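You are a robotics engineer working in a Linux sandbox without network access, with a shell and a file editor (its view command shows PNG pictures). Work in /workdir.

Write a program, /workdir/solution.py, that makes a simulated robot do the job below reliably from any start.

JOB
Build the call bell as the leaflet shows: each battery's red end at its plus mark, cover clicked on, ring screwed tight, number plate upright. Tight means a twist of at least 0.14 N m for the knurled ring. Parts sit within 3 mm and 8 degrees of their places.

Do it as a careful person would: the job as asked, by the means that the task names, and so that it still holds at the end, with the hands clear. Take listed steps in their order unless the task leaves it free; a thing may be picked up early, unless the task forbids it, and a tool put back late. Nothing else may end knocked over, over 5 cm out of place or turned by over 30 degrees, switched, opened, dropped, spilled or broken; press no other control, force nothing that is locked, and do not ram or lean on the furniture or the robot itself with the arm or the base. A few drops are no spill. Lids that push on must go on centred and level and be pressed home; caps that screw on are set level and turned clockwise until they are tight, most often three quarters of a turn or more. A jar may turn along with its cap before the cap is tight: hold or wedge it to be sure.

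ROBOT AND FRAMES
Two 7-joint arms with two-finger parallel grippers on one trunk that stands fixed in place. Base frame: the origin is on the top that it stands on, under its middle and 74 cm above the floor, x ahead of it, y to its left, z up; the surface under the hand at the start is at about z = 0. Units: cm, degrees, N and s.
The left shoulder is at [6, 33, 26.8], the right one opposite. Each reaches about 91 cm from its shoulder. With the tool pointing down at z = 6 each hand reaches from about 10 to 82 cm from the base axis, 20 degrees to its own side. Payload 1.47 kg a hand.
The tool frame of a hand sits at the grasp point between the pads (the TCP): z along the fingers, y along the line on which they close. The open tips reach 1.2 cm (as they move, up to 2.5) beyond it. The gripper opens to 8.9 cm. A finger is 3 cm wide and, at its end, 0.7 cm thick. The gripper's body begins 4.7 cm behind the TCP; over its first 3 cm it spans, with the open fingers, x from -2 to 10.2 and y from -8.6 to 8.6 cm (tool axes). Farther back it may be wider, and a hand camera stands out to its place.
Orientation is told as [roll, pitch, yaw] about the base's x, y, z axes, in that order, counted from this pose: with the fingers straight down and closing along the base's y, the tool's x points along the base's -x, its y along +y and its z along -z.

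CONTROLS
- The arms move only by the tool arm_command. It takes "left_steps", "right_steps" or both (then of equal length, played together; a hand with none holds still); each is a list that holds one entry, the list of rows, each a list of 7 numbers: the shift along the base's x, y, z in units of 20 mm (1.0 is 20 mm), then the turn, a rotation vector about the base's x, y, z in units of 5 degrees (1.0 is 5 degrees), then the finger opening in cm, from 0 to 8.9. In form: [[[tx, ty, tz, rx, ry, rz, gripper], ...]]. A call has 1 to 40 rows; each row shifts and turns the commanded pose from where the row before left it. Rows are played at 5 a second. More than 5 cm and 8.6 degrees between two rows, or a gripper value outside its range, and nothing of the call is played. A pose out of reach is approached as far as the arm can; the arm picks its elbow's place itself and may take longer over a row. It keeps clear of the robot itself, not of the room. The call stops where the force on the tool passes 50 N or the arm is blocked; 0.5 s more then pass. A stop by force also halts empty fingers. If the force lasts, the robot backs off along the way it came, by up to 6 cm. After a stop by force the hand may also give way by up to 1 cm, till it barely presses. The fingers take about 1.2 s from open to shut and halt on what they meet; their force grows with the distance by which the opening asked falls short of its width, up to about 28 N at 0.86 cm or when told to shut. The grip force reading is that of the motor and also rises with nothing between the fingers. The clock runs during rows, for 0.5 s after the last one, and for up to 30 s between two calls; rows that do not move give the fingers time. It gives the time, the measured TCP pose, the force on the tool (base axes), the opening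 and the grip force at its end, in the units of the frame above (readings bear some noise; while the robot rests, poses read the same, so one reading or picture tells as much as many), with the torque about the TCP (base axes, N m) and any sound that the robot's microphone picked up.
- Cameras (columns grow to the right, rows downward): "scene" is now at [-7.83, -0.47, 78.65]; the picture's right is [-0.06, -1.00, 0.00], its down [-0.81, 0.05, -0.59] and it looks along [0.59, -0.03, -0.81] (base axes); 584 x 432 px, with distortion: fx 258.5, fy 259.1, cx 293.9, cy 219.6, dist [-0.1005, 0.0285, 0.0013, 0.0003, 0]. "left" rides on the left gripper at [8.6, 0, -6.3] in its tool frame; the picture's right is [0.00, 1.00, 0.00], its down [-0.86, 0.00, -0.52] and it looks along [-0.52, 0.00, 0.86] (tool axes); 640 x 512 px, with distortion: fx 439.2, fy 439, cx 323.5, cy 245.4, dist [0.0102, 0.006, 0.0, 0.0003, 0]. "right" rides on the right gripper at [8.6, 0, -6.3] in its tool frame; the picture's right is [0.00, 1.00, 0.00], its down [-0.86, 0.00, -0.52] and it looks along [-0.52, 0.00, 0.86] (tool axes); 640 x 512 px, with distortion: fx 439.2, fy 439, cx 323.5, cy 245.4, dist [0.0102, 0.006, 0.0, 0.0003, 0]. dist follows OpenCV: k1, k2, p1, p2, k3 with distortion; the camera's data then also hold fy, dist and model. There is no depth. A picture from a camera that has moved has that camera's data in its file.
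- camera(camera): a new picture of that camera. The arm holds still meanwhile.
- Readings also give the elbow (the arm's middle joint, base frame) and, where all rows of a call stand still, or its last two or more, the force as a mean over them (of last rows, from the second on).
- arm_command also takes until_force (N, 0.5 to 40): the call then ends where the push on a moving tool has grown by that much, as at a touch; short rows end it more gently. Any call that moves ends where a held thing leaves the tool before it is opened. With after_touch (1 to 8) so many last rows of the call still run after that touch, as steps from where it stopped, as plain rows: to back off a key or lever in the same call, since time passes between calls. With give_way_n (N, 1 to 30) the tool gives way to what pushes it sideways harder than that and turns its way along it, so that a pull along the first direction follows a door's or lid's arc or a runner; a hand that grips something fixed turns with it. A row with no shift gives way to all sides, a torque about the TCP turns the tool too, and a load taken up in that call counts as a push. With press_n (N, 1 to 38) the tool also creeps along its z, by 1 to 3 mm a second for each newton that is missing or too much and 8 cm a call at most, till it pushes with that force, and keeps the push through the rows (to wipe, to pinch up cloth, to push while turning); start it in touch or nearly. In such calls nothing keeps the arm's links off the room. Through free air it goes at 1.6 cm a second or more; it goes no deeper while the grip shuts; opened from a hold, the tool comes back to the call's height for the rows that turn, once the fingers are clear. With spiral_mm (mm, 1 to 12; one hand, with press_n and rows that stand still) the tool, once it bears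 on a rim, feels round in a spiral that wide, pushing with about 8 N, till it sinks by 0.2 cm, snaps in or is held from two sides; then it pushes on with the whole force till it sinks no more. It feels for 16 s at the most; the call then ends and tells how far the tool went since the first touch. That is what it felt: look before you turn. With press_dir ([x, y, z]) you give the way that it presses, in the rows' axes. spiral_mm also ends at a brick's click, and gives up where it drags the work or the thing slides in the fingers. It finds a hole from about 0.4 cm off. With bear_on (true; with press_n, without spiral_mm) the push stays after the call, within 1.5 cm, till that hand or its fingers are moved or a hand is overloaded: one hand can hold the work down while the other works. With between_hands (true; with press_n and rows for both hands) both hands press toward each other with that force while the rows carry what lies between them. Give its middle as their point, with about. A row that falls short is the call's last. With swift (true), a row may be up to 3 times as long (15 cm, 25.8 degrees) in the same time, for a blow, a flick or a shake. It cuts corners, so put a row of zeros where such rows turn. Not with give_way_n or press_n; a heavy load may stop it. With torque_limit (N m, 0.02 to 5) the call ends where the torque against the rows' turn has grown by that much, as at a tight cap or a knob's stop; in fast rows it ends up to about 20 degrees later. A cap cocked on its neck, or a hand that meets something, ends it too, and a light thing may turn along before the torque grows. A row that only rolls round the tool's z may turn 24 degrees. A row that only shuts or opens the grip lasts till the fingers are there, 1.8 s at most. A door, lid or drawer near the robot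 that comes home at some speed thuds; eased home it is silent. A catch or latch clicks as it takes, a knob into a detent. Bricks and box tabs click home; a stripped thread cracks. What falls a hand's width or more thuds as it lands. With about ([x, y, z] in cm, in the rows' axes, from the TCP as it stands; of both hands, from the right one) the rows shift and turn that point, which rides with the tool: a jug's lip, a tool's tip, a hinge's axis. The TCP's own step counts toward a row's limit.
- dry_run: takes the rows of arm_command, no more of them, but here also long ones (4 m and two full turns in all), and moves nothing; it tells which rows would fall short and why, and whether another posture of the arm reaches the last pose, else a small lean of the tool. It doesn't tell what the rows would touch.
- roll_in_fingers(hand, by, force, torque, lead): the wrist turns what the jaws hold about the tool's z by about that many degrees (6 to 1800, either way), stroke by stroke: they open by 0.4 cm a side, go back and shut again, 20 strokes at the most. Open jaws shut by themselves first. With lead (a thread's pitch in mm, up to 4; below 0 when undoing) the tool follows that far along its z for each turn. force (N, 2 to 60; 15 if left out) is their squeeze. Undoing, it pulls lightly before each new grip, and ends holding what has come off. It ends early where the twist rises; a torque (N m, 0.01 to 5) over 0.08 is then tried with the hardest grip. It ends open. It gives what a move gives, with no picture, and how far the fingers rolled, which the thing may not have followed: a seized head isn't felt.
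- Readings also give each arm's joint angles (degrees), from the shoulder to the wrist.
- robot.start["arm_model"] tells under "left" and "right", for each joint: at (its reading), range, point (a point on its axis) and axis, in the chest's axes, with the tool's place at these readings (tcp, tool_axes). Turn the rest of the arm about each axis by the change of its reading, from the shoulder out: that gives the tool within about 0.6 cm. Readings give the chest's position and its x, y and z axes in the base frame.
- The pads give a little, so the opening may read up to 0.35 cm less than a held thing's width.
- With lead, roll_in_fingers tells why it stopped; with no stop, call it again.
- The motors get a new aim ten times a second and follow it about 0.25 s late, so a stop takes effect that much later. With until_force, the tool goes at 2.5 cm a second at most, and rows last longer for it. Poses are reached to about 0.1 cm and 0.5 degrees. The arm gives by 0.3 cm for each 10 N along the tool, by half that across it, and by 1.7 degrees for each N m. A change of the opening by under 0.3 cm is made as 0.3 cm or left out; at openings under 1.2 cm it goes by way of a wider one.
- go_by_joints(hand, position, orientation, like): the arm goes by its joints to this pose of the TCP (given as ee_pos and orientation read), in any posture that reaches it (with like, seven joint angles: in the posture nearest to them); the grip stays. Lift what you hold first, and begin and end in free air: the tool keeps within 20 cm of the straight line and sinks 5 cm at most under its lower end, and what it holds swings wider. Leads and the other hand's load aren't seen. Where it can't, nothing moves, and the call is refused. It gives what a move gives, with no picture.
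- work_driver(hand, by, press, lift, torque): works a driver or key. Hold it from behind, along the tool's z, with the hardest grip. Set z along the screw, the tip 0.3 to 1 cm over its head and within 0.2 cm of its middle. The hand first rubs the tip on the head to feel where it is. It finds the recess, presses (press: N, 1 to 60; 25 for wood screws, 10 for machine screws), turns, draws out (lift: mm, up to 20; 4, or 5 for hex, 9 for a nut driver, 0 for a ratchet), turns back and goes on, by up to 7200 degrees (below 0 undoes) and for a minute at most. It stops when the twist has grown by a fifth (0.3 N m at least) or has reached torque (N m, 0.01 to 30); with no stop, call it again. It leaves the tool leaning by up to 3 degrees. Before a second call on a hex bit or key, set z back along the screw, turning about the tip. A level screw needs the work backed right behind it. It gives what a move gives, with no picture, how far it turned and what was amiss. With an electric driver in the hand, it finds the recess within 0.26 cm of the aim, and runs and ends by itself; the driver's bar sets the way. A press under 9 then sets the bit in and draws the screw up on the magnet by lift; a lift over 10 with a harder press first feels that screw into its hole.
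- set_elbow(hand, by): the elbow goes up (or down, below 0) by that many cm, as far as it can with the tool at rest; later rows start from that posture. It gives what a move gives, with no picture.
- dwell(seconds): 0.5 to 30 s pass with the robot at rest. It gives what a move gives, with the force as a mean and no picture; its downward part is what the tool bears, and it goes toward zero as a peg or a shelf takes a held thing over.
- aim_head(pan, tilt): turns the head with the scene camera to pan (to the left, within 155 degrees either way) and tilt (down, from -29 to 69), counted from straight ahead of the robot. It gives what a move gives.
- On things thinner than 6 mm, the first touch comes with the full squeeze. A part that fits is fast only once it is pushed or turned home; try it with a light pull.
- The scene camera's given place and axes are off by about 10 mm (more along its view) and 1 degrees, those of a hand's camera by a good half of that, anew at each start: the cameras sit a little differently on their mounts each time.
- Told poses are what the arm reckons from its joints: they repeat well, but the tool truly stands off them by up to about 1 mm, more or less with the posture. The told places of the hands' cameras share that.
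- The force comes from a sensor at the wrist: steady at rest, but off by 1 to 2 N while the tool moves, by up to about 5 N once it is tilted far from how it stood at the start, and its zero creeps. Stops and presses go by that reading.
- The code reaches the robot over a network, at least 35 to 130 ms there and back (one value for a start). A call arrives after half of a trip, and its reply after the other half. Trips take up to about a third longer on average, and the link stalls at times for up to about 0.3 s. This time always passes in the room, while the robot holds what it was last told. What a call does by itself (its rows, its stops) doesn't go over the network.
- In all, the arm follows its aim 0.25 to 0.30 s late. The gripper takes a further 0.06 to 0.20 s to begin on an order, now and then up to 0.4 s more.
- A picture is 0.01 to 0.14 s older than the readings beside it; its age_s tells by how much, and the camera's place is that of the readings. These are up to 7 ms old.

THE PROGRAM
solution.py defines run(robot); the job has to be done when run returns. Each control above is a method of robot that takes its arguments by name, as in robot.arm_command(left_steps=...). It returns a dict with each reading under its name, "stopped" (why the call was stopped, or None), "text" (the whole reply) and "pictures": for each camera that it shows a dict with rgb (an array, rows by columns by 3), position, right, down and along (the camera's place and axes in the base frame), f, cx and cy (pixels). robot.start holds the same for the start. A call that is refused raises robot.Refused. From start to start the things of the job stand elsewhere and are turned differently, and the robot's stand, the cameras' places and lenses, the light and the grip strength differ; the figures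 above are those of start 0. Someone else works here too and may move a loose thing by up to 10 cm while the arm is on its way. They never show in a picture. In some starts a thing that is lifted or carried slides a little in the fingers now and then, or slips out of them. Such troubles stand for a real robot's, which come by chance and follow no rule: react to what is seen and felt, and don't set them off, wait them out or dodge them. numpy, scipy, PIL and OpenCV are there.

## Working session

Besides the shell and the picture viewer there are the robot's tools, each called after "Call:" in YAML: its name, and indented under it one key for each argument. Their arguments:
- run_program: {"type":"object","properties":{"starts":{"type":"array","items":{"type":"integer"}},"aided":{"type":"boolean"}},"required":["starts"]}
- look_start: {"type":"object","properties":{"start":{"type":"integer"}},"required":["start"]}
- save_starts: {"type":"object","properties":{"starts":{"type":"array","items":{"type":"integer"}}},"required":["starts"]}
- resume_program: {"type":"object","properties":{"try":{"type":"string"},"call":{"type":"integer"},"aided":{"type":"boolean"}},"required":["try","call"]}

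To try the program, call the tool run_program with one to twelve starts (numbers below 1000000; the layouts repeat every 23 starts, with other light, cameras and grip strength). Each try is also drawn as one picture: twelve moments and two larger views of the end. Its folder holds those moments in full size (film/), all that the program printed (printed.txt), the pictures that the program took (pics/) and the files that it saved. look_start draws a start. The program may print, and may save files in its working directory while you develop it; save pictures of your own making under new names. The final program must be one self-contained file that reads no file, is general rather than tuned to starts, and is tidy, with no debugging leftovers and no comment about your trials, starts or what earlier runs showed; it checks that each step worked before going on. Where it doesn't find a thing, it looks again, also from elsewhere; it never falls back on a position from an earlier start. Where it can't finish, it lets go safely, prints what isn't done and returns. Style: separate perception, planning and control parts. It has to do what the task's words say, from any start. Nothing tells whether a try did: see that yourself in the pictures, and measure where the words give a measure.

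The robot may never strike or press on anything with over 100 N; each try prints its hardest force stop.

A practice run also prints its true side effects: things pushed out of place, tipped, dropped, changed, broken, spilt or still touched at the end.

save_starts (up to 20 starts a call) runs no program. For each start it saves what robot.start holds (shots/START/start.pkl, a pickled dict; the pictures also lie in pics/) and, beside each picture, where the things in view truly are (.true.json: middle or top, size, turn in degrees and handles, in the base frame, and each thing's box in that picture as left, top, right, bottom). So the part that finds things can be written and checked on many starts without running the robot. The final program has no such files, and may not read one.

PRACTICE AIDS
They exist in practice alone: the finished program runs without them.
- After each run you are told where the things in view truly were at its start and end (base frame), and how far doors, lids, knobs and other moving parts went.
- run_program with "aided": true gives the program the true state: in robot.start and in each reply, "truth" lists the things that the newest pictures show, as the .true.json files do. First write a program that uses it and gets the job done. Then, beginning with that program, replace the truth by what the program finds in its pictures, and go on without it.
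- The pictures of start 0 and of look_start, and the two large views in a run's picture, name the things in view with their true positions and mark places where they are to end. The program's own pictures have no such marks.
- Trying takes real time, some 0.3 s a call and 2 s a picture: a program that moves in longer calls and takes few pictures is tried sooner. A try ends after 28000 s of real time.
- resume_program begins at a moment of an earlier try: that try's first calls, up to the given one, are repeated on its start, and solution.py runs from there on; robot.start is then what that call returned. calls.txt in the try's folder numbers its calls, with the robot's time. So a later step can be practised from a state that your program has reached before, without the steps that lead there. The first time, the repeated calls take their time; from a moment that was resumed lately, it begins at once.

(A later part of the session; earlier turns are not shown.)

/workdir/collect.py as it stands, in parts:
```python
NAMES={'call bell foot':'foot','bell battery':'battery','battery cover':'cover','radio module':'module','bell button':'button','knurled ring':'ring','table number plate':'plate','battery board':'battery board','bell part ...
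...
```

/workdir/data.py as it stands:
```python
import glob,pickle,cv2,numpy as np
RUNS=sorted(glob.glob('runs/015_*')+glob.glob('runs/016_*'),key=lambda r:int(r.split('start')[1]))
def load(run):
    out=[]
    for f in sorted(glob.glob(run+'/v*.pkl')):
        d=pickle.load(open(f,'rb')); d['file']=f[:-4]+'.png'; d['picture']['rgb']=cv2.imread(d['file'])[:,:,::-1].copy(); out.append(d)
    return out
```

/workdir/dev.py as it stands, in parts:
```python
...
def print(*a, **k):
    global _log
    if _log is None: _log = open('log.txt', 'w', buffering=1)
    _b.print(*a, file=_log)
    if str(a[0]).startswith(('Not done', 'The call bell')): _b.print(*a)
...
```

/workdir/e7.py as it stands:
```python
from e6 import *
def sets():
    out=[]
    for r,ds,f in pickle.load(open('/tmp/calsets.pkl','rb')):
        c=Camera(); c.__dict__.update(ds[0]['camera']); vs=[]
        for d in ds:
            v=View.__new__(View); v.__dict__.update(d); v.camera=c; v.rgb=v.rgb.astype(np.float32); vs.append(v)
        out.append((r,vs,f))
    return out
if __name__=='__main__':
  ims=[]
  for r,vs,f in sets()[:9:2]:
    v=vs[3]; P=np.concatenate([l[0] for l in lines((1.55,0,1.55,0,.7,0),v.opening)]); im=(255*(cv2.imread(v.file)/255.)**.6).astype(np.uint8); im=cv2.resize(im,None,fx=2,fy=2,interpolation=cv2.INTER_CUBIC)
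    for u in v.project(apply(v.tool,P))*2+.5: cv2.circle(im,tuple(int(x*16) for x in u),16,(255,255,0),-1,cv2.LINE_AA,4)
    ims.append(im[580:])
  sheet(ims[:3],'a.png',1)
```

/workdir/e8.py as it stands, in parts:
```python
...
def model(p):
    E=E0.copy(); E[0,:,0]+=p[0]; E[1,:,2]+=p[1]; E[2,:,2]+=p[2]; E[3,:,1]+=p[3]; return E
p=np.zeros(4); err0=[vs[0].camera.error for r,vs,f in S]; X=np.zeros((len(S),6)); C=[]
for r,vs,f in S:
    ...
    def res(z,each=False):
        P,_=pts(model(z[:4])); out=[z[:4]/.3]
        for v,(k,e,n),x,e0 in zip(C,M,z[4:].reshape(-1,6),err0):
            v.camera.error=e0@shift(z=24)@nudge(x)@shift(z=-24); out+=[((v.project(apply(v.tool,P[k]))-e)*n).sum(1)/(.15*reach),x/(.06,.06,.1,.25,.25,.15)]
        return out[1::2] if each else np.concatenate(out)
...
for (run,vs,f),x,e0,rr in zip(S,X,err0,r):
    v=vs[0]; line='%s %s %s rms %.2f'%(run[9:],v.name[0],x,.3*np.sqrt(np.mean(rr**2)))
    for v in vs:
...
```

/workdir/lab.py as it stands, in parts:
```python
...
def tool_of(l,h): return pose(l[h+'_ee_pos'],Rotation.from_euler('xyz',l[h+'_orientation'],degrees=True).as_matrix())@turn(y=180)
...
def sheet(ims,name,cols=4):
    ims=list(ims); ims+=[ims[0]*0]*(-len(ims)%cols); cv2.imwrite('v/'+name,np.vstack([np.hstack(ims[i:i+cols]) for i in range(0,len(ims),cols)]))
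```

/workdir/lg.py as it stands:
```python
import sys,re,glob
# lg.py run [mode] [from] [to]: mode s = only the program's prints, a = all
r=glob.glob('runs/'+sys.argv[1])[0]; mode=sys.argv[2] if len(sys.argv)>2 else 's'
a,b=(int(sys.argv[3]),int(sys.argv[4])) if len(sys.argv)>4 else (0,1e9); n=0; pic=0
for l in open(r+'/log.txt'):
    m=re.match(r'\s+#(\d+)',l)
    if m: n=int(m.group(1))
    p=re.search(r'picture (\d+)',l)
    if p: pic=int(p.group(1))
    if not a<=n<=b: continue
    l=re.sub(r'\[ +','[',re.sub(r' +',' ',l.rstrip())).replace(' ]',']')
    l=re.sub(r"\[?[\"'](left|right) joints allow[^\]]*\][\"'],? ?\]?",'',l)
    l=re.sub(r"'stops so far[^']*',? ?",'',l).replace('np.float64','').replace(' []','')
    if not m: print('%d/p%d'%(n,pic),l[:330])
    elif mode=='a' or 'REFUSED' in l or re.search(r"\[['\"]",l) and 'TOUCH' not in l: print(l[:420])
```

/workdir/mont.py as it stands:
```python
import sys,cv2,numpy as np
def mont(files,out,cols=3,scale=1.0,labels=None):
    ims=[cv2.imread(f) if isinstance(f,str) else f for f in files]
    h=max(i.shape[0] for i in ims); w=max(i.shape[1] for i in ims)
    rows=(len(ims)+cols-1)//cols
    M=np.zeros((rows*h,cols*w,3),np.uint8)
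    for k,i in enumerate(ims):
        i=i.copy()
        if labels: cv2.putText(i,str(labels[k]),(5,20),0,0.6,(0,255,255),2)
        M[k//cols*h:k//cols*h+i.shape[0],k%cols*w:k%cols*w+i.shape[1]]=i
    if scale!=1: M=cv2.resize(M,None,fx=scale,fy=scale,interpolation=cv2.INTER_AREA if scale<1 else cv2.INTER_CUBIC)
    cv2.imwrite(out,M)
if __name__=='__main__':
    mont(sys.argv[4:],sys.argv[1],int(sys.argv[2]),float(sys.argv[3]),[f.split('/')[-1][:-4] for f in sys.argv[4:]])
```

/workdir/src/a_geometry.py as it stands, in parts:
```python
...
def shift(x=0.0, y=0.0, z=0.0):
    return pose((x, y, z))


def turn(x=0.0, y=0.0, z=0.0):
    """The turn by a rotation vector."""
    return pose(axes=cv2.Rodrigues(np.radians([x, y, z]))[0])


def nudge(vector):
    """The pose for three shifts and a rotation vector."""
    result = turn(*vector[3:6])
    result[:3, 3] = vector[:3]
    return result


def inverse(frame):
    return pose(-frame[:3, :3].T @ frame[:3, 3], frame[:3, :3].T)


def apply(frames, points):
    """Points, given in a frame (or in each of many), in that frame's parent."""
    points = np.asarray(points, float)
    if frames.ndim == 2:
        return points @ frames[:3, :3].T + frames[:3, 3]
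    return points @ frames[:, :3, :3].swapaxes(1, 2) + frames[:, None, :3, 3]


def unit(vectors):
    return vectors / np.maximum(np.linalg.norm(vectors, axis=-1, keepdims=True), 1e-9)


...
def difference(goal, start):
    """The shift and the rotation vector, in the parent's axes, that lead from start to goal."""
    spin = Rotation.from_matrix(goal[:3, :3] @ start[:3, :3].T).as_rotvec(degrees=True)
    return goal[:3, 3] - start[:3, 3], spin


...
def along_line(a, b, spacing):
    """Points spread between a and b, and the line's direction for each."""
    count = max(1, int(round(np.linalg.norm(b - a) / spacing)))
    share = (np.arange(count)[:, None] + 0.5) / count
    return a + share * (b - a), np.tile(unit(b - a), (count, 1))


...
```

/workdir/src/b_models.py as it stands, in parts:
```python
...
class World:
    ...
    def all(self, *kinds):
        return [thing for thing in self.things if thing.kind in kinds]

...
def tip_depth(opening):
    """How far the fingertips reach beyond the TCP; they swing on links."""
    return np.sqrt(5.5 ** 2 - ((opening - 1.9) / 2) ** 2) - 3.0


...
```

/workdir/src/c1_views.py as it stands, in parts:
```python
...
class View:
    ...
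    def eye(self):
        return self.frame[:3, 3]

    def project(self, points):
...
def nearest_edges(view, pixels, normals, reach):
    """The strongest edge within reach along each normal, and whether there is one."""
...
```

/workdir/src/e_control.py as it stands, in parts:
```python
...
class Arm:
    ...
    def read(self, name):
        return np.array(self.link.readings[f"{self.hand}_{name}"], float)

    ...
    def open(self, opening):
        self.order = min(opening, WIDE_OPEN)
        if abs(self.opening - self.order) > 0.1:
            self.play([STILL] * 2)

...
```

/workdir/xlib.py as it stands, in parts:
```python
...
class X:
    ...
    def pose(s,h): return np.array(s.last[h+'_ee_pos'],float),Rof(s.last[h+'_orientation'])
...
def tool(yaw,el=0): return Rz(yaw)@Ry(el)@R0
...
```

```bash
cd /workdir && python - <<'E'
s=open('e8.py').read()
s=s.replace("E[3,:,1]+=p[3]; return E","E[3,:,1]+=p[3]; E[0,:,1]+=p[4]; E[1,:,1]+=p[5]; E[3,:,0]+=p[6]; return E").replace("np.zeros(4)","np.zeros(7)").replace("z[:4]","z[:7]").replace("z[4:]","z[7:]").replace("(.15*reach)","(.25*reach)").replace(".3*np.sqrt",".5*np.sqrt")
open('e8.py','w').write(s)
E
python e8.py
```

```text
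14 [-0.04  0.07  0.16  0.01  0.05  0.08  0.11]
8 [-0.06  0.06  0.16  0.07  0.06  0.08  0.04]
3 [-0.11  0.05  0.15  0.07  0.08  0.07  0.02]
2 [-0.11  0.05  0.13  0.07  0.07  0.07  0.01]
2 [-0.11  0.04  0.13  0.07  0.07  0.07  0.01]
[[-1.611  4.523 -1.457 -1.611  4.523  0.543]
 [-0.9    4.523  1.237  1.     4.523  1.237]
 [ 1.4    4.75   1.226  1.4    5.05   1.226]
 [ 1.514  5.216  0.643  1.514  5.216 -0.157]]
start10 l [ 0.03  0.01 -0.05 -0.05  0.    0.41] rms 0.10 |1 -3 13 0.9 |-6 2 7 0.8 |0 7 6 0.9 |-2 2 5 0.9 |5 1 4 0.8
start10 r [-0.04  0.01  0.02  0.08 -0.23  0.08] rms 0.10 |-5 4 2 0.9 |-2 3 -2 0.8 |4 -5 6 0.7 |1 5 -1 0.9 |-8 -1 -6 0.8
start3 l [ 0.01  0.01  0.02  0.02  0.05 -0.08] rms 0.12 |2 0 7 0.9 |0 1 -1 0.9 |3 1 -2 0.9 |-1 0 -3 0.9 |0 -3 -3 1.0
start6 l [-0.02 -0.02  0.01  0.05  0.06 -0.35] rms 0.10 |2 1 -1 0.9 |4 3 -3 0.7 |0 -3 -5 0.9 |1 -2 0 0.9 |0 4 -9 0.7
start0 l [ 0.03 -0.02 -0.02  0.11  0.03  0.13] rms 0.09 |3 -5 6 0.9 |1 20 -17 0.6 |2 3 -7 0.9 |-3 0 1 0.9 |-7 -1 -6 0.8
start1 l [ 0.01  0.02 -0.02  0.3  -0.13 -0.04] rms 0.12 |4 -4 8 0.9 |1 4 2 0.8 |0 0 1 0.9 |-2 4 7 0.9 |-2 2 2 0.8
start11 l [ 0.11  0.07  0.01  0.53 -0.12 -0.45] rms 0.09 |-3 -4 10 1.0 |-15 12 -8 0.8 |-4 11 6 0.8 |-2 14 4 0.9 |-15 0 -4 0.9
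start14 l [-0.01 -0.01 -0.06  0.01 -0.01  0.06] rms 0.09 |2 2 5 1.0 |4 -2 5 0.8 |-3 -5 6 0.9 |-2 -1 4 0.9 |0 -2 -1 0.7
start14 r [-0.   -0.01  0.01  0.07 -0.14 -0.24] rms 0.07 |-1 3 8 0.9 |1 2 1 0.6 |4 7 -2 0.8 |0 -1 -2 0.9 |-2 -1 -6 0.8
start16 l [ 0.01 -0.01  0.03  0.07 -0.11 -0.06] rms 0.12 |2 -2 1 0.9 |0 4 -3 0.8 |1 -1 -3 0.9 |-4 -1 1 0.9 |-3 1 -7 0.8
start16 r [-0.03  0.03  0.01  0.31 -0.21  0.03] rms 0.10 |0 7 7 1.0 |-1 6 -2 0.8 |4 -5 11 0.8 |-1 4 2 0.9 |-8 -1 0 0.8
start2 l [ 0.02  0.    0.03 -0.05  0.08 -0.12] rms 0.12 |-4 -1 2 0.9 |-1 -2 -5 0.9 |2 -6 -7 0.8 |1 -2 -2 1.0 |2 2 -1 0.9
start2 r [-0.03  0.03  0.01  0.19  0.03 -0.06] rms 0.10 |-3 1 6 0.9 |6 -5 -1 1.0 |4 2 -4 0.9 |-6 0 0 0.9 |-4 -3 3 0.8
start5 l [-0.06  0.02 -0.06  0.88  0.14 -0.11] rms 0.18 |2 -16 10 0.8 |7 2 0 0.8 |-8 1 -2 0.8 |8 -4 11 0.9 |13 2 -1 0.7
start8 l [-0.04 -0.04  0.01 -0.07  0.28 -0.35] rms 0.11 |2 1 -3 1.0 |-7 5 -1 0.9 |-3 -5 -9 0.9 |1 9 0 0.9 |-2 7 -5 0.7
start9 l [-0.01 -0.11  0.08  0.    0.3   0.19] rms 0.13 |4 -6 -8 0.9 |0 2 -17 0.7 |3 0 -25 0.8 |0 -11 -7 0.9 |0 -4 -14 0.6
```

```bash
cd /workdir && cat > e10.py <<'E'
from e7 import *
S=sets()
E=np.array([[-1.611,4.523,-1.457,-1.611,4.523,0.543],[-0.9,4.523,1.237,1.,4.523,1.237],[1.4,4.75,1.226,1.4,5.05,1.226],[1.514,5.216,0.643,1.514,5.216,-0.157]]).reshape(4,2,3)
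L=[along_line(a*(1,s,1),b*(1,s,1),.07) for s in(-1,1) for a,b in E]; P,D=(np.concatenate(c) for c in zip(*L))
J=pickle.load(open('/tmp/ferr.pkl','rb'))
for bias in (0,1):
  A=[]
  for (run,vs,f),ej in zip(S,J):
    v=copy.copy(vs[0]); v.rgb=np.mean([w.rgb for w in vs],0); x=np.r_[np.r_[difference(ej,np.eye(4))],0]
    for reach in (3,2):
        v.camera.error=nudge(x); px=v.project(apply(v.tool,P)); n=unit(v.project(apply(v.tool,P+.01*D))-px)@[[0,1],[-1,0]]
        n*=np.sign(v.read(v.rgb,px+4*n).sum(1)-v.read(v.rgb,px-4*n).sum(1))[:,None]
        e,ok=nearest_edges(v,px,n,reach); k=ok&((px>4)&(px<v.size-5)).all(1)
        def res(x):
            v.camera.error=nudge(x); return np.r_[(((v.project(apply(v.tool,P[k]))-e[k])*n[k]).sum(1)+bias*x[6])/.3,x/.6]
        x=least_squares(res,x,loss='soft_l1').x
    res(x); d=np.r_[difference(shift(z=-24)@inverse(ej)@v.camera.error@shift(z=24),np.eye(4))]; A.append(d); print(run[9:],d,'%.2f'%x[6])
  print(np.mean(A,0),np.std(A,0))
E
python e10.py
```

```text
start10 [-0.    0.02  0.   -0.06 -0.02  0.01] 0.00
start10 [-0.03 -0.01 -0.01  0.04 -0.18  0.05] 0.00
start3 [ 0.01 -0.01 -0.    0.02  0.05 -0.02] 0.00
start6 [ 0.   -0.04 -0.01  0.15  0.   -0.  ] 0.00
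start0 [-0.   -0.06 -0.02  0.23 -0.01  0.01] 0.00
start1 [-0.01 -0.05 -0.01  0.22 -0.05  0.01] 0.00
start11 [ 0.01 -0.01 -0.    0.05  0.06 -0.02] 0.00
start14 [-0.01 -0.02 -0.01  0.09 -0.05  0.01] 0.00
start14 [ 0.   -0.03 -0.01  0.1   0.02 -0.01] 0.00
start16 [-0.   -0.04 -0.01  0.17 -0.03  0.01] 0.00
start16 [-0.02 -0.02 -0.01  0.1  -0.12  0.03] 0.00
start2 [ 0.02  0.02  0.   -0.1   0.12 -0.04] 0.00
start2 [ 0.01 -0.03 -0.01  0.13  0.04 -0.02] 0.00
start5 [-0.01 -0.05 -0.01  0.23 -0.05  0.02] 0.00
start8 [ 0.01 -0.02 -0.01  0.08  0.06 -0.02] 0.00
start9 [-0.01 -0.07 -0.02  0.24 -0.04  0.03] 0.00
[-0.   -0.03 -0.01  0.11 -0.01  0.  ] [0.01 0.02 0.01 0.1  0.07 0.02]
start10 [ 0.   -0.02 -0.    0.07  0.01  0.01] 0.11
start10 [-0.01 -0.02 -0.    0.06 -0.06  0.04] 0.13
start3 [ 0.01 -0.04 -0.01  0.15  0.06 -0.01] 0.12
start6 [ 0.   -0.01 -0.01  0.04  0.03 -0.02] -0.10
start0 [-0.01 -0.04 -0.01  0.17 -0.03  0.02] -0.06
start1 [-0.01 -0.01 -0.01  0.06 -0.05  0.01] -0.11
start11 [ 0.01 -0.04 -0.01  0.17  0.06 -0.02] 0.09
start14 [-0.01 -0.01 -0.01  0.05 -0.04  0.01] -0.02
start14 [ 0.   -0.03 -0.01  0.1   0.01 -0.01] -0.02
start16 [-0.01 -0.03 -0.01  0.13 -0.04  0.02] -0.14
start16 [-0.02 -0.02 -0.01  0.07 -0.13  0.03] -0.02
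start2 [ 0.02 -0.01 -0.    0.04  0.12 -0.04] 0.11
start2 [ 0.01 -0.04 -0.01  0.16  0.04 -0.02] 0.11
start5 [-0.    0.02 -0.   -0.06 -0.03  0.01] -0.17
start8 [ 0.01 -0.01 -0.    0.06  0.06 -0.02] -0.02
start9 [ 0.   -0.04 -0.02  0.18  0.    0.01] -0.21
[ 0.   -0.02 -0.01  0.09  0.    0.  ] [0.01 0.02 0.   0.06 0.06 0.02]
```

```bash
cd /workdir && (python lg.py 021_start0 s 225 300;  python lg.py 021_start0 s 405 440; python lg.py 021_start8 s 285 305; python lg.py 021_start2 s 235 312) | grep -v -E "misfit|level|refit|board|plans|foot \[" | cut -c1-150
```

```text
229/p60  imprint ring 0.46 369 237
229/p60  true-est [-0.02 -0.08 0.03]
230/p60  placing 1.7
233/p61  load ring [0.28 0.08 0.17 0.32 0.28] change [-0.23 -0.28 0.39 -0.22 2.09 -1.55] score 0.32
233/p61  true-est [-0.11 -0.01 0.01]
233/p61 ring: the ring has slid in the fingers
243/p63 locate ring [48.62 21.07 0.86] yaw -117.4 tilt 8.1 [0.66 0.72]
246/p64  check ring 0.33 [-0.05 0.04 -0. -0.03 -0.01 0.44]
246/p64 ring: the ring is no longer where it was
250/p66 locate ring [48.75 21.02 1.14] yaw -104.0 tilt 16.8 [0.7 0.66]
252/p67  check ring 0.58 [0.03 0.02 0. 0.05 -0.22 -0.02]
257/p68  imprint ring 0.14 421 252
257/p68  true-est [-0.01 0.11 0.02]
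258/p68  placing 1.4
261/p69  load ring [0.34 0.17 0.15 0.11 0.13] change [0. 0. 0. 0. -0. -0.] score 0.34
261/p69  true-est [-0.03 0.08 -0.01]
261/p69 ring: the ring has slid in the fingers
271/p71 locate ring [55.05 20.97 1.21] yaw -28.7 tilt 21.6 [0.61 0.74]
274/p72  check ring 0.54 [0. -0.01 -0. -0.13 -0.01 0.33]
278/p73  imprint ring 0.16 429 316
278/p73  true-est [0.01 0.28 0.]
279/p73  placing 0.4
282/p74  load ring [0.52 0.62 0.69 0.68 0.66] change [0.01 -0.08 -0. 0.65 0.08 0.21] score 0.69
282/p74  true-est [0.21 0.2 -0.01]
287/p75  load ring [0.84 0.67 0.67 0.66 -0.05] change [0. 0. 0. -0. -0. -0.] score 0.84
287/p75  true-est [0.26 0.23 0.04]
291/p75  first touch 0.50
 #292 t483 cpu0.0 ar l [56.88, 2.26, 5.03] [0.3, 0.1, 21.0] F [-1.5, 0.5, 2.0] Mz -0.01 w 5.43 {'press_n': 9, 'press_dir': [0.0, 0.0, -1.0], 'spiral_m
293/p75  after spiral 0.17
299/p77 locate ring [56.76 2.18 3.37] yaw -77.7 tilt 15.1 [0.78 0.39]
299/p77 again ring
406/p102  check plate 0.74 [0.03 -0.01 0. -0.07 0. 0.21]
410/p103  imprint plate 0.84 121 41
410/p103  true-est [-0. 0.03 0.08]
411/p103  placing 0.7
414/p104  load plate [0.49 0.42 0.14 0.51 0.19] change [-0.43 -0. 1.49 -0.68 -5.6 -0.06] score 0.51
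414/p104  true-est [-0.11 0.51 1.67]
414/p104 plate: the plate has slid in the fingers
420/p105  imprint plate 0.35 116 50
420/p105  true-est [-0.05 0.24 0.15]
421/p105  placing 0.4
424/p106  load plate [0.71 0.38 0.28 0.35 0.29] change [0. 0. 0. 0. -0. -0.] score 0.71
424/p106  true-est [-0.08 0.25 0.11]
429/p107  load plate [0.71 0.27 0.42 0.34 0.32] change [0. 0. 0. 0. -0. 0.] score 0.71
429/p107  true-est [-0.03 0.29 0.12]
431/p107  first touch 1.08
 #432 t727 cpu0.0 ar l [50.98, 6.3, 8.13] [-0.2, 35.6, 94.7] F [-0.9, -0.1, 0.8] Mz 0.07 w 0.48 {'press_n': 16, 'press_dir': [0.0, 0.0, -1.0], 'spiral
433/p107  after spiral 0.25
439/p109 locate plate [51.13 5.62 4.81] yaw 95.1 tilt 10.4 [0.76 0.81]
286/p73  imprint plate 0.88 208 64
286/p73  true-est [0.05 0.01 0.03]
287/p73  placing 0.8
290/p74  load plate [0.48 0.18 -0.08 -0.11 -0.05] change [0. 0. 0. -0. -0. -0.] score 0.48
290/p74  true-est [0.08 -0.04 0.07]
295/p75  load plate [0.49 0.6 0.29 -0.03 -0.03] change [0.15 0.04 0.18 -0.48 1.89 0.] score 0.60
295/p75  true-est [0.11 0.01 0.24]
295/p75 plate: the plate has slid in the fingers
300/p76  imprint plate 0.83 174 55
300/p76  true-est [0.07 -0.04 0.09]
301/p76  placing 0.2
303/p77  load plate [0.94] change [0. 0. 0. -0. -0. -0.] score 0.94
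303/p77  true-est [0.06 -0.01 0.1]
238/p62  imprint button 0.52 331 286
238/p62  true-est [-0.05 -0.09 0.11]
239/p62  placing 0.3
242/p63  load button [0.56 0.47 0.44 0.49 0.53] change [0. 0. 0. -0. -0. -0.] score 0.56
242/p63  true-est [-0.09 -0.02 0.06]
245/p64  load button [0.49 0.5 0.51 0.46 0.55] change [0.72 0.24 -0.61 -3.35 2.32 -1.24] score 0.55
245/p64  true-est [0.18 0.58 -0.47]
250/p64  first touch 0.96
251/p64 button: it did not go into its seat
261/p66 locate button [32.31 -2.34 0.63] yaw 88.8 tilt 9.5 [0.77 0.8]
264/p67  check button 0.74 [-0.01 -0.04 -0. -0.01 -0.03 -0.36]
268/p68  imprint button 0.43 324 253
268/p68  true-est [-0.17 0.08 0.19]
269/p68  placing 0.2
272/p69  load button [0.78 0.64 0.64 0.61 0.63] change [0. 0. 0. 0. -0. 0.] score 0.78
272/p69  true-est [-0.15 0.1 0.14]
274/p70  load button [0.78 0.62 0.53 0.58 0.58] change [0. 0. 0. -0. -0. -0.] score 0.78
274/p70  true-est [-0.11 0.14 0.11]
276/p70  first touch 0.39
277/p70 button: it did not go into its seat
277/p70  placing 0.1
279/p71  load button [0.79 0.67 0.46 0.63 0.7] change [0. 0. 0. 0. -0. -0.] score 0.79
279/p71  true-est [-0.17 0.09 0.11]
281/p72  load button [0.76 0.67 0.49 0.55 0.55] change [0. 0. 0. 0. -0. -0.] score 0.76
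281/p72  true-est [-0.13 0.11 0.1]
283/p72  first touch 0.37
284/p72 button: it did not go into its seat
284/p72  placing 0.1
286/p73  load button [0.81 0.62 0.61 0.62 0.61] change [0. 0. 0. -0. -0. -0.] score 0.81
286/p73  true-est [-0.06 0.1 0.07]
288/p74  load button [0.72 0.66 0.47 0.47 0.48] change [0. 0. 0. 0. 0. 0.] score 0.72
288/p74  true-est [-0.1 0.06 0.11]
290/p74  first touch 0.11
296/p76 locate button [21.22 6.85 3.72] yaw 85.1 tilt 0.0 [0.77 0.77]
300/p78 locate ring [25.31 29.97 2.05] yaw -68.1 tilt 0.0 [0.79 0.82]
303/p79  check ring 0.87 [-0. 0.01 0. 0.13 0.04 -0.]
310/p79 ring: the fingers did not close on it
```

```bash
cd /workdir && cat > show.py <<'E'
from lab import *
# show.py run:pic,pic ... : plain crops of the lower middle of the pictures, with imprints
ims=[]
for a in sys.argv[1:]:
    r,ps=a.split(':'); run=glob.glob('runs/'+r)[0]
    for p in ps.split(','):
        im=(255*(cv2.imread(run+'/v%03d.png'%int(p.rstrip('cf')))/255.)**.8).astype(np.uint8)
        im=im[60:380,160:480] if p.endswith('c') else cv2.resize(im,(320,320),interpolation=cv2.INTER_AREA) if p.endswith('f') else im[192:,160:480]
        im=np.ascontiguousarray(im); cv2.putText(im,p,(4,18),0,.6,(255,255,255),2); ims.append(im)
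sheet(ims,'a.png',min(4,len(ims)))
E
python show.py 021_start0:60,61,65c,66c,103,104 021_start2:62,63,64,70 021_start8:73,75
```

```text
(no output)
```

View /workdir/v/a.png

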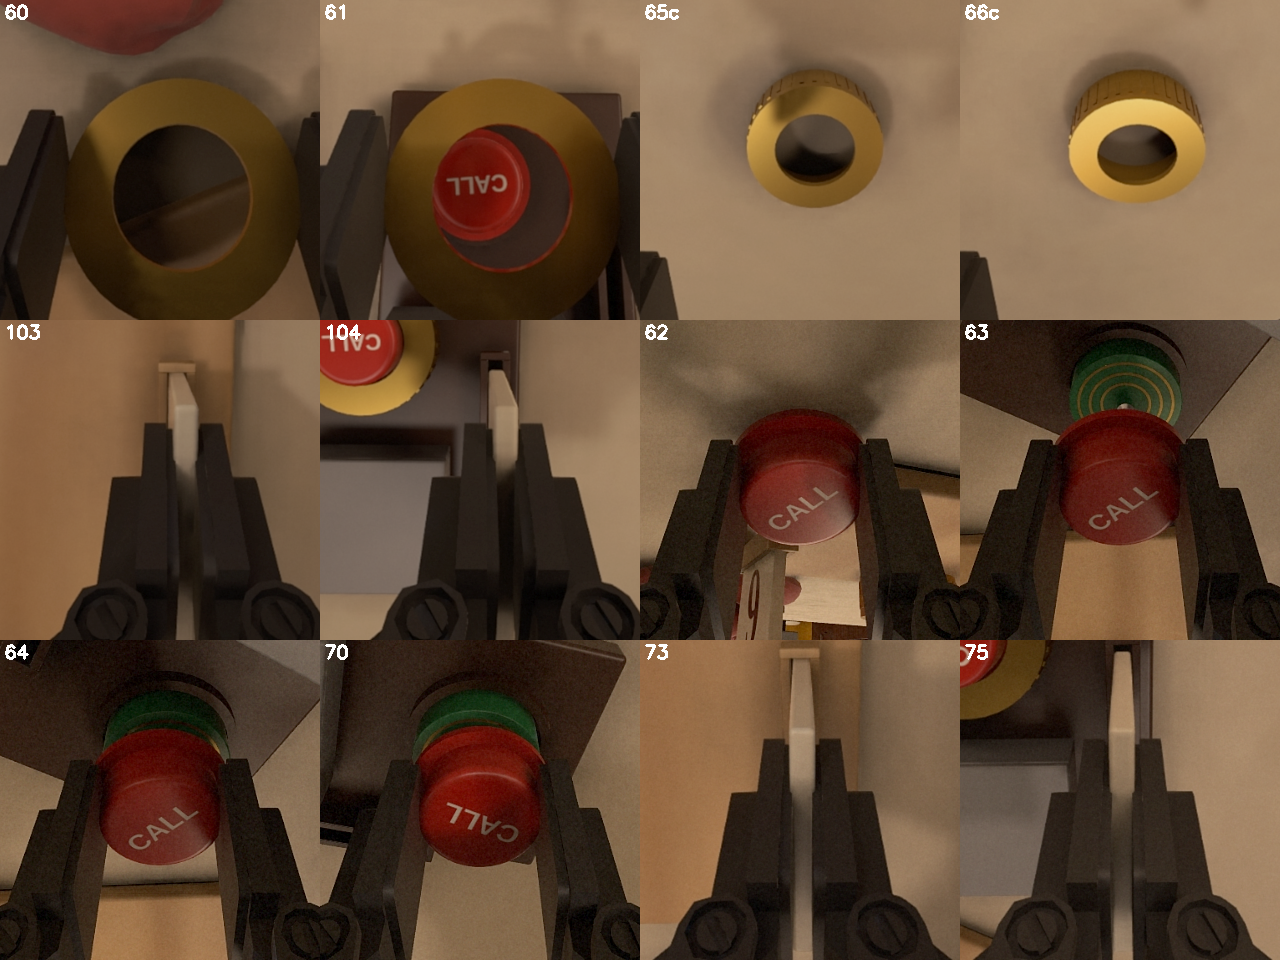

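```bash
cd /workdir && cat > e11.py <<'E'
from lab import *
for run in sorted(glob.glob('runs/'+sys.argv[1])):
    try: L=pickle.load(open(run+'/loads.pkl','rb'))
    except Exception: continue
    line=run[5:]
    for l in L:
        d=pickle.load(open(run+'/v%03d.pkl'%l['n'],'rb')); tool=tool_of(d['last'],d['camera'])
        T=[t for t in d['truth'] or [] if NAMES.get(t['name'])==l['kind']]
        if not T: line+=' ?'; continue
        t=min(T,key=lambda t:np.linalg.norm(t['centre']-tool[:3,3])); c=apply(inverse(tool),t['centre'])
        if l['tag']=='imprint': c0=c; line+=' |'+l['kind'][:3]
        else: line+=' %.1f'%np.linalg.norm(c-c0)+('(p%d %s)'%(l['n'],(c-c0).round(1)) if np.linalg.norm(c-c0)>.2 else '')
    print(line)
print(t)
E
python e11.py '021_*'; grep -h "load " runs/019*/log.txt | awk '{print}' | sed -E 's/ +/ /g' | grep -v "change \[ *-\?0\.[0-1]" | head -20; grep -c "left the tool" runs/01[7-9]*/log.txt
```

```text
021_start0 |bat 0.1 0.0 |bat 0.1 0.1 |cov 0.1 0.1 |mod 0.1 0.0 |but 0.1 0.1 |rin 0.0 |rin 0.1 |rin 0.1 0.1 |rin 0.1 |rin 0.1 0.1 |pla 0.1 |pla 0.0 0.1 |pla 0.1 0.1
021_start1 |bat |bat |bat 0.1 0.0 |bat 0.2 0.2 |cov 0.1 0.1 |mod 0.1 0.1 |but 0.1 0.1 |rin 0.0 0.0 |rin 0.1 0.1 |pla 0.1 0.2
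021_start11 |bat |bat 0.1 0.1 |bat
021_start14 |bat |bat 0.1 0.0 |bat 0.0 0.1 |cov 0.0 0.0 |mod 0.1 0.0 |but 0.1 0.1 |rin 0.0 0.1
021_start16 |bat 0.0 0.0
021_start2 |bat 0.1 0.1 |bat |bat 0.1 0.0 |cov 0.1 0.0 |mod 0.0 0.1 |but 0.1 0.1 |but 0.1 0.1 0.1 0.1 0.1 0.1 |rin 0.1 0.1 |pla 0.1 0.1
021_start5 |bat 0.2(p27 [-0.1 -0.1  0.2]) 0.3(p28 [-0.1 -0.1  0.2]) |bat 0.2 0.2 |bat 0.1 0.0 0.1 |cov 0.0 0.1 |mod 0.2 0.1 |but 0.1 0.1 |but 0.1 0.1 |rin 0.1 0.1 |pla 0.2 0.2
021_start8 |bat 0.1 0.1 |bat 0.0 0.1 |cov 0.1 0.1 |mod 0.1 0.1 |but 0.0 0.0 |rin 0.1 0.1 |pla 0.1 0.1 |pla 0.0 0.1
021_start9 |bat
{'name': 'bell battery', 'centre': [20.0, 14.9, 1.7], 'size': [1.4, 5.0, 1.4], 'yaw': -87.0, 'tilt': 3, 'foot_top_z': [1.0, 2.4]}
 load battery [0.84 0.77 0.76 0.76] change [-0. -0. -0. -0.02 0.12 0.05] score 0.63
 load battery [0.97 0.72 0.72 0.71] change [ 0. 0.01 0. 0.01 0.04 -0.01] score 0.57
 load battery [0.97 0.85 0.82 0.53] change [ 0. 0. 0. -0.01 0.02 0.02] score 0.59
 load cover [0.97 0.87 0.85 0.87] change [ 0. -0. -0. -0.07 0.08 0.17] score 0.55
 load cover [0.96 0.87 0.87 0.87] change [-0. 0. -0. -0.05 -0.17 0.17] score 0.65
 load module [0.9 0.81 0.79 0.82] change [ 0. 0. 0. -0.02 0.13 -0. ] score 0.64
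 load module [0.83 0.76 0.73 0.41] change [-0. -0.01 -0. -0.01 -0.28 -0. ] score 0.62
 load button [0.91 0.7 0.72 0.59] change [-0. -0. -0. -0. -0.27 -0. ] score 0.51
 load button [0.97 0.72 0.66 0.39] change [ 0. -0.01 -0. 0.01 -0.47 -0. ] score 0.52
 load ring [0.99 0.89 0.9 0.85] change [-0. 0.04 -0. -0. -0.02 -0.01] score 0.82
 load plate [0.92 0.88 0.96 0.68] change [-0.74 -0.03 1.43 0.18 1.56 1.36] score 0.73
 load plate [0.54 0.79 0. 0. ] change [-0.34 0.02 0.88 -0.75 0.19 0.3 ] score 0.69
 load battery [1.07 0.97 0.92 0.92] change [-0. 0. -0. 0.01 -0.1 -0.03] score 0.65
 load battery [1. 0.9 0.82 0.82] change [ 0. 0. 0. -0. -0.07 0. ] score 0.63
 load battery [0.9 0.82 0.82 0.8 ] change [ 0. 0. 0. -0.02 -0.29 0.05] score 0.77
 load battery [0.86 0.72 0.72 0.72] change [-0. -0. -0. 0. -0.05 -0. ] score 0.75
 load cover [0.86 0.73 0.74 0.73] change [-0. -0.01 -0. 0.01 0.01 -0.01] score 0.76
 load module [0.86 0.64 0.61 0.62] change [-0. 0.01 -0. 0. -0.67 -0. ] score 0.67
 load button [1. 0.74 0.65 0.56] change [-0. -0. -0. -0. -0.33 0. ] score 0.50
 load ring [0.85 0.74 0.73 0.73] change [-0. -0.01 -0. -0.01 -0.17 -0. ] score 0.73
runs/017_start0/log.txt:0
runs/017_start3/log.txt:0
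runs/019_start0/log.txt:0
runs/019_start1/log.txt:1
runs/019_start10/log.txt:0
runs/019_start14/log.txt:0
runs/019_start2/log.txt:0
runs/019_start3/log.txt:1
runs/019_start6/log.txt:0
runs/019_start8/log.txt:0
```

```bash
cd /workdir && cat > e12.py <<'E'
from lab import *
for run in sorted(sum([glob.glob('runs/'+a) for a in sys.argv[1:]],[])):
    L=open(run+'/log.txt').read().split('\n'); pic=0
    for i,l in enumerate(L):
        if l.startswith('   check battery'):
            rows=[]
            for m in L[i+1:i+30]:
                g=re.match(r'\s+#(\d+) t(\d+).* (ar|go) . \[(.*?)\] \[(.*?)\] F \[(.*?)\].* w (\S+)',m)
                if g: rows.append((int(g.group(1)),eval(g.group(4)),eval(g.group(5)),float(g.group(7)),'left the' in m,eval(g.group(6)),g.group(3)))
            c=next((k for k,r in enumerate(rows) if k and r[3]<rows[k-1][3]-.4),None)
            if c is None: continue
            n,p,o,w=rows[c][:4]; tool=pose(p,Rotation.from_euler('xyz',o,degrees=True).as_matrix())@turn(y=180)
            low=apply(tool,[(s*1.55,0,tip_depth(w)) for s in(-1,1)])[:,2].min()
            print(run[5:],n,'lean',o[1],'low %.2f'%low,'Fz',rows[c][5][2],'w',[r[3] for r in rows[c:c+4]],*['SLIP %s %d'%(r[6],k) for k,r in enumerate(rows[c:c+5]) if r[4]])
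E
python e12.py '019_*' '021_*'
```

```text
019_start0 36 lean 25.3 low 1.16 Fz 0.3 w [1.35, 1.35, 1.35, 1.35]
019_start0 79 lean 24.9 low 1.23 Fz 0.3 w [1.35, 1.35, 1.35, 1.35]
019_start1 35 lean -24.9 low 0.10 Fz -0.5 w [1.41, 1.41, 0.0, 0.0] SLIP ar 2
019_start1 47 lean -24.7 low 0.12 Fz -0.5 w [1.41, 1.41, 1.41, 1.41]
019_start1 69 lean 25.0 low 0.10 Fz 0.1 w [1.41, 1.41, 1.41, 1.41]
019_start1 116 lean 17.3 low 1.04 Fz 1.4 w [1.34, 1.34, 1.34, 1.34]
019_start10 35 lean 24.9 low 1.14 Fz -0.6 w [1.37, 1.37, 1.37, 1.37]
019_start10 98 lean 4.9 low 1.21 Fz 0.0 w [1.41, 1.41, 1.41, 1.41]
019_start14 54 lean -24.7 low 1.24 Fz -0.2 w [0.0, 2.28, 2.28, 2.28]
019_start14 71 lean 24.8 low 1.05 Fz -0.2 w [1.36, 1.36, 1.36, 1.36]
019_start14 119 lean 34.8 low 1.17 Fz 0.0 w [5.0, 5.0, 5.0, 5.0]
019_start2 55 lean -24.9 low 0.14 Fz 0.7 w [1.35, 1.35, 1.35, 1.35]
019_start2 100 lean 25.4 low 0.16 Fz 0.5 w [1.4, 1.4, 1.4, 1.4]
019_start3 35 lean 25.1 low 1.19 Fz 0.3 w [1.36, 1.36, 1.36, 1.36]
019_start3 77 lean 17.3 low 1.12 Fz 0.1 w [1.36, 1.36, 0.0, 0.0] SLIP ar 2
019_start3 93 lean -16.8 low 0.12 Fz 0.2 w [1.4, 1.4, 1.4, 1.4]
019_start6 36 lean -24.8 low 0.17 Fz 0.7 w [1.36, 1.36, 1.36, 1.36]
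019_start6 82 lean 25.1 low 1.10 Fz -0.4 w [1.36, 1.36, 1.36, 1.36]
019_start8 34 lean -17.0 low 1.21 Fz -0.3 w [1.36, 1.36, 1.36, 1.36]
019_start8 75 lean -24.5 low 0.16 Fz -0.1 w [1.4, 1.4, 1.4, 1.4]
019_start8 99 lean 25.2 low 0.04 Fz 0.2 w [1.36, 1.36, 1.36, 1.36]
021_start0 35 lean 25.1 low 1.15 Fz 0.5 w [1.35, 1.35, 1.35, 1.35]
021_start0 73 lean 24.6 low 1.17 Fz 0.5 w [1.35, 1.35, 1.35, 1.35]
021_start1 36 lean -25.2 low 0.13 Fz -0.5 w [1.41, 1.41, 0.0, 0.0] SLIP go 2
021_start1 49 lean 25.1 low 1.16 Fz 0.9 w [1.41, 1.41, 0.0, 0.0] SLIP go 2
021_start1 69 lean 8.1 low 0.93 Fz 0.4 w [1.34, 1.34, 1.34, 1.34]
021_start1 111 lean -17.2 low 0.95 Fz 0.6 w [1.41, 1.34, 1.34, 1.34]
021_start11 34 lean 16.1 low 0.89 Fz 0.2 w [1.37, 1.37, 1.37, 0.0] SLIP go 3
021_start11 72 lean -0.1 low 1.15 Fz 0.6 w [5.01, 5.01, 5.01, 5.01]
021_start11 111 lean -24.3 low 0.13 Fz 0.4 w [1.37, 0.0, 0.0, 0.0] SLIP ar 1
021_start14 38 lean 34.7 low 1.13 Fz 0.1 w [5.0, 5.0, 5.0, 5.0]
021_start14 59 lean -25.1 low 0.13 Fz -0.1 w [1.36, 1.36, 1.36, 1.36]
021_start14 160 lean 34.1 low 1.18 Fz -0.4 w [1.36, 1.36, 1.36, 1.36]
021_start16 34 lean -25.1 low 1.08 Fz -0.1 w [1.36, 1.36, 1.36, 1.36]
021_start2 49 lean -16.8 low 0.19 Fz 0.4 w [1.4, 1.4, 1.4, 1.4]
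021_start2 97 lean -24.8 low 0.22 Fz 0.8 w [1.4, 1.4, 1.4, 1.4]
021_start2 117 lean 17.0 low 0.18 Fz 0.6 w [1.35, 1.35, 1.35, 1.35]
021_start5 139 lean -17.0 low 0.09 Fz 0.4 w [1.35, 1.35, 1.35, 1.35]
021_start5 197 lean 24.7 low 0.10 Fz 0.0 w [1.39, 1.39, 1.39, 1.39]
021_start5 223 lean 23.4 low 1.85 Fz 0.3 w [1.39, 1.39, 1.39, 1.39]
021_start8 34 lean 16.8 low 0.15 Fz -0.3 w [1.36, 1.36, 1.36, 1.36]
021_start8 77 lean -16.8 low 1.28 Fz 0.2 w [1.36, 1.36, 1.36, 1.36]
021_start9 37 lean 33.6 low 1.25 Fz 0.4 w [1.39, 1.39, 1.35, 1.95]
```

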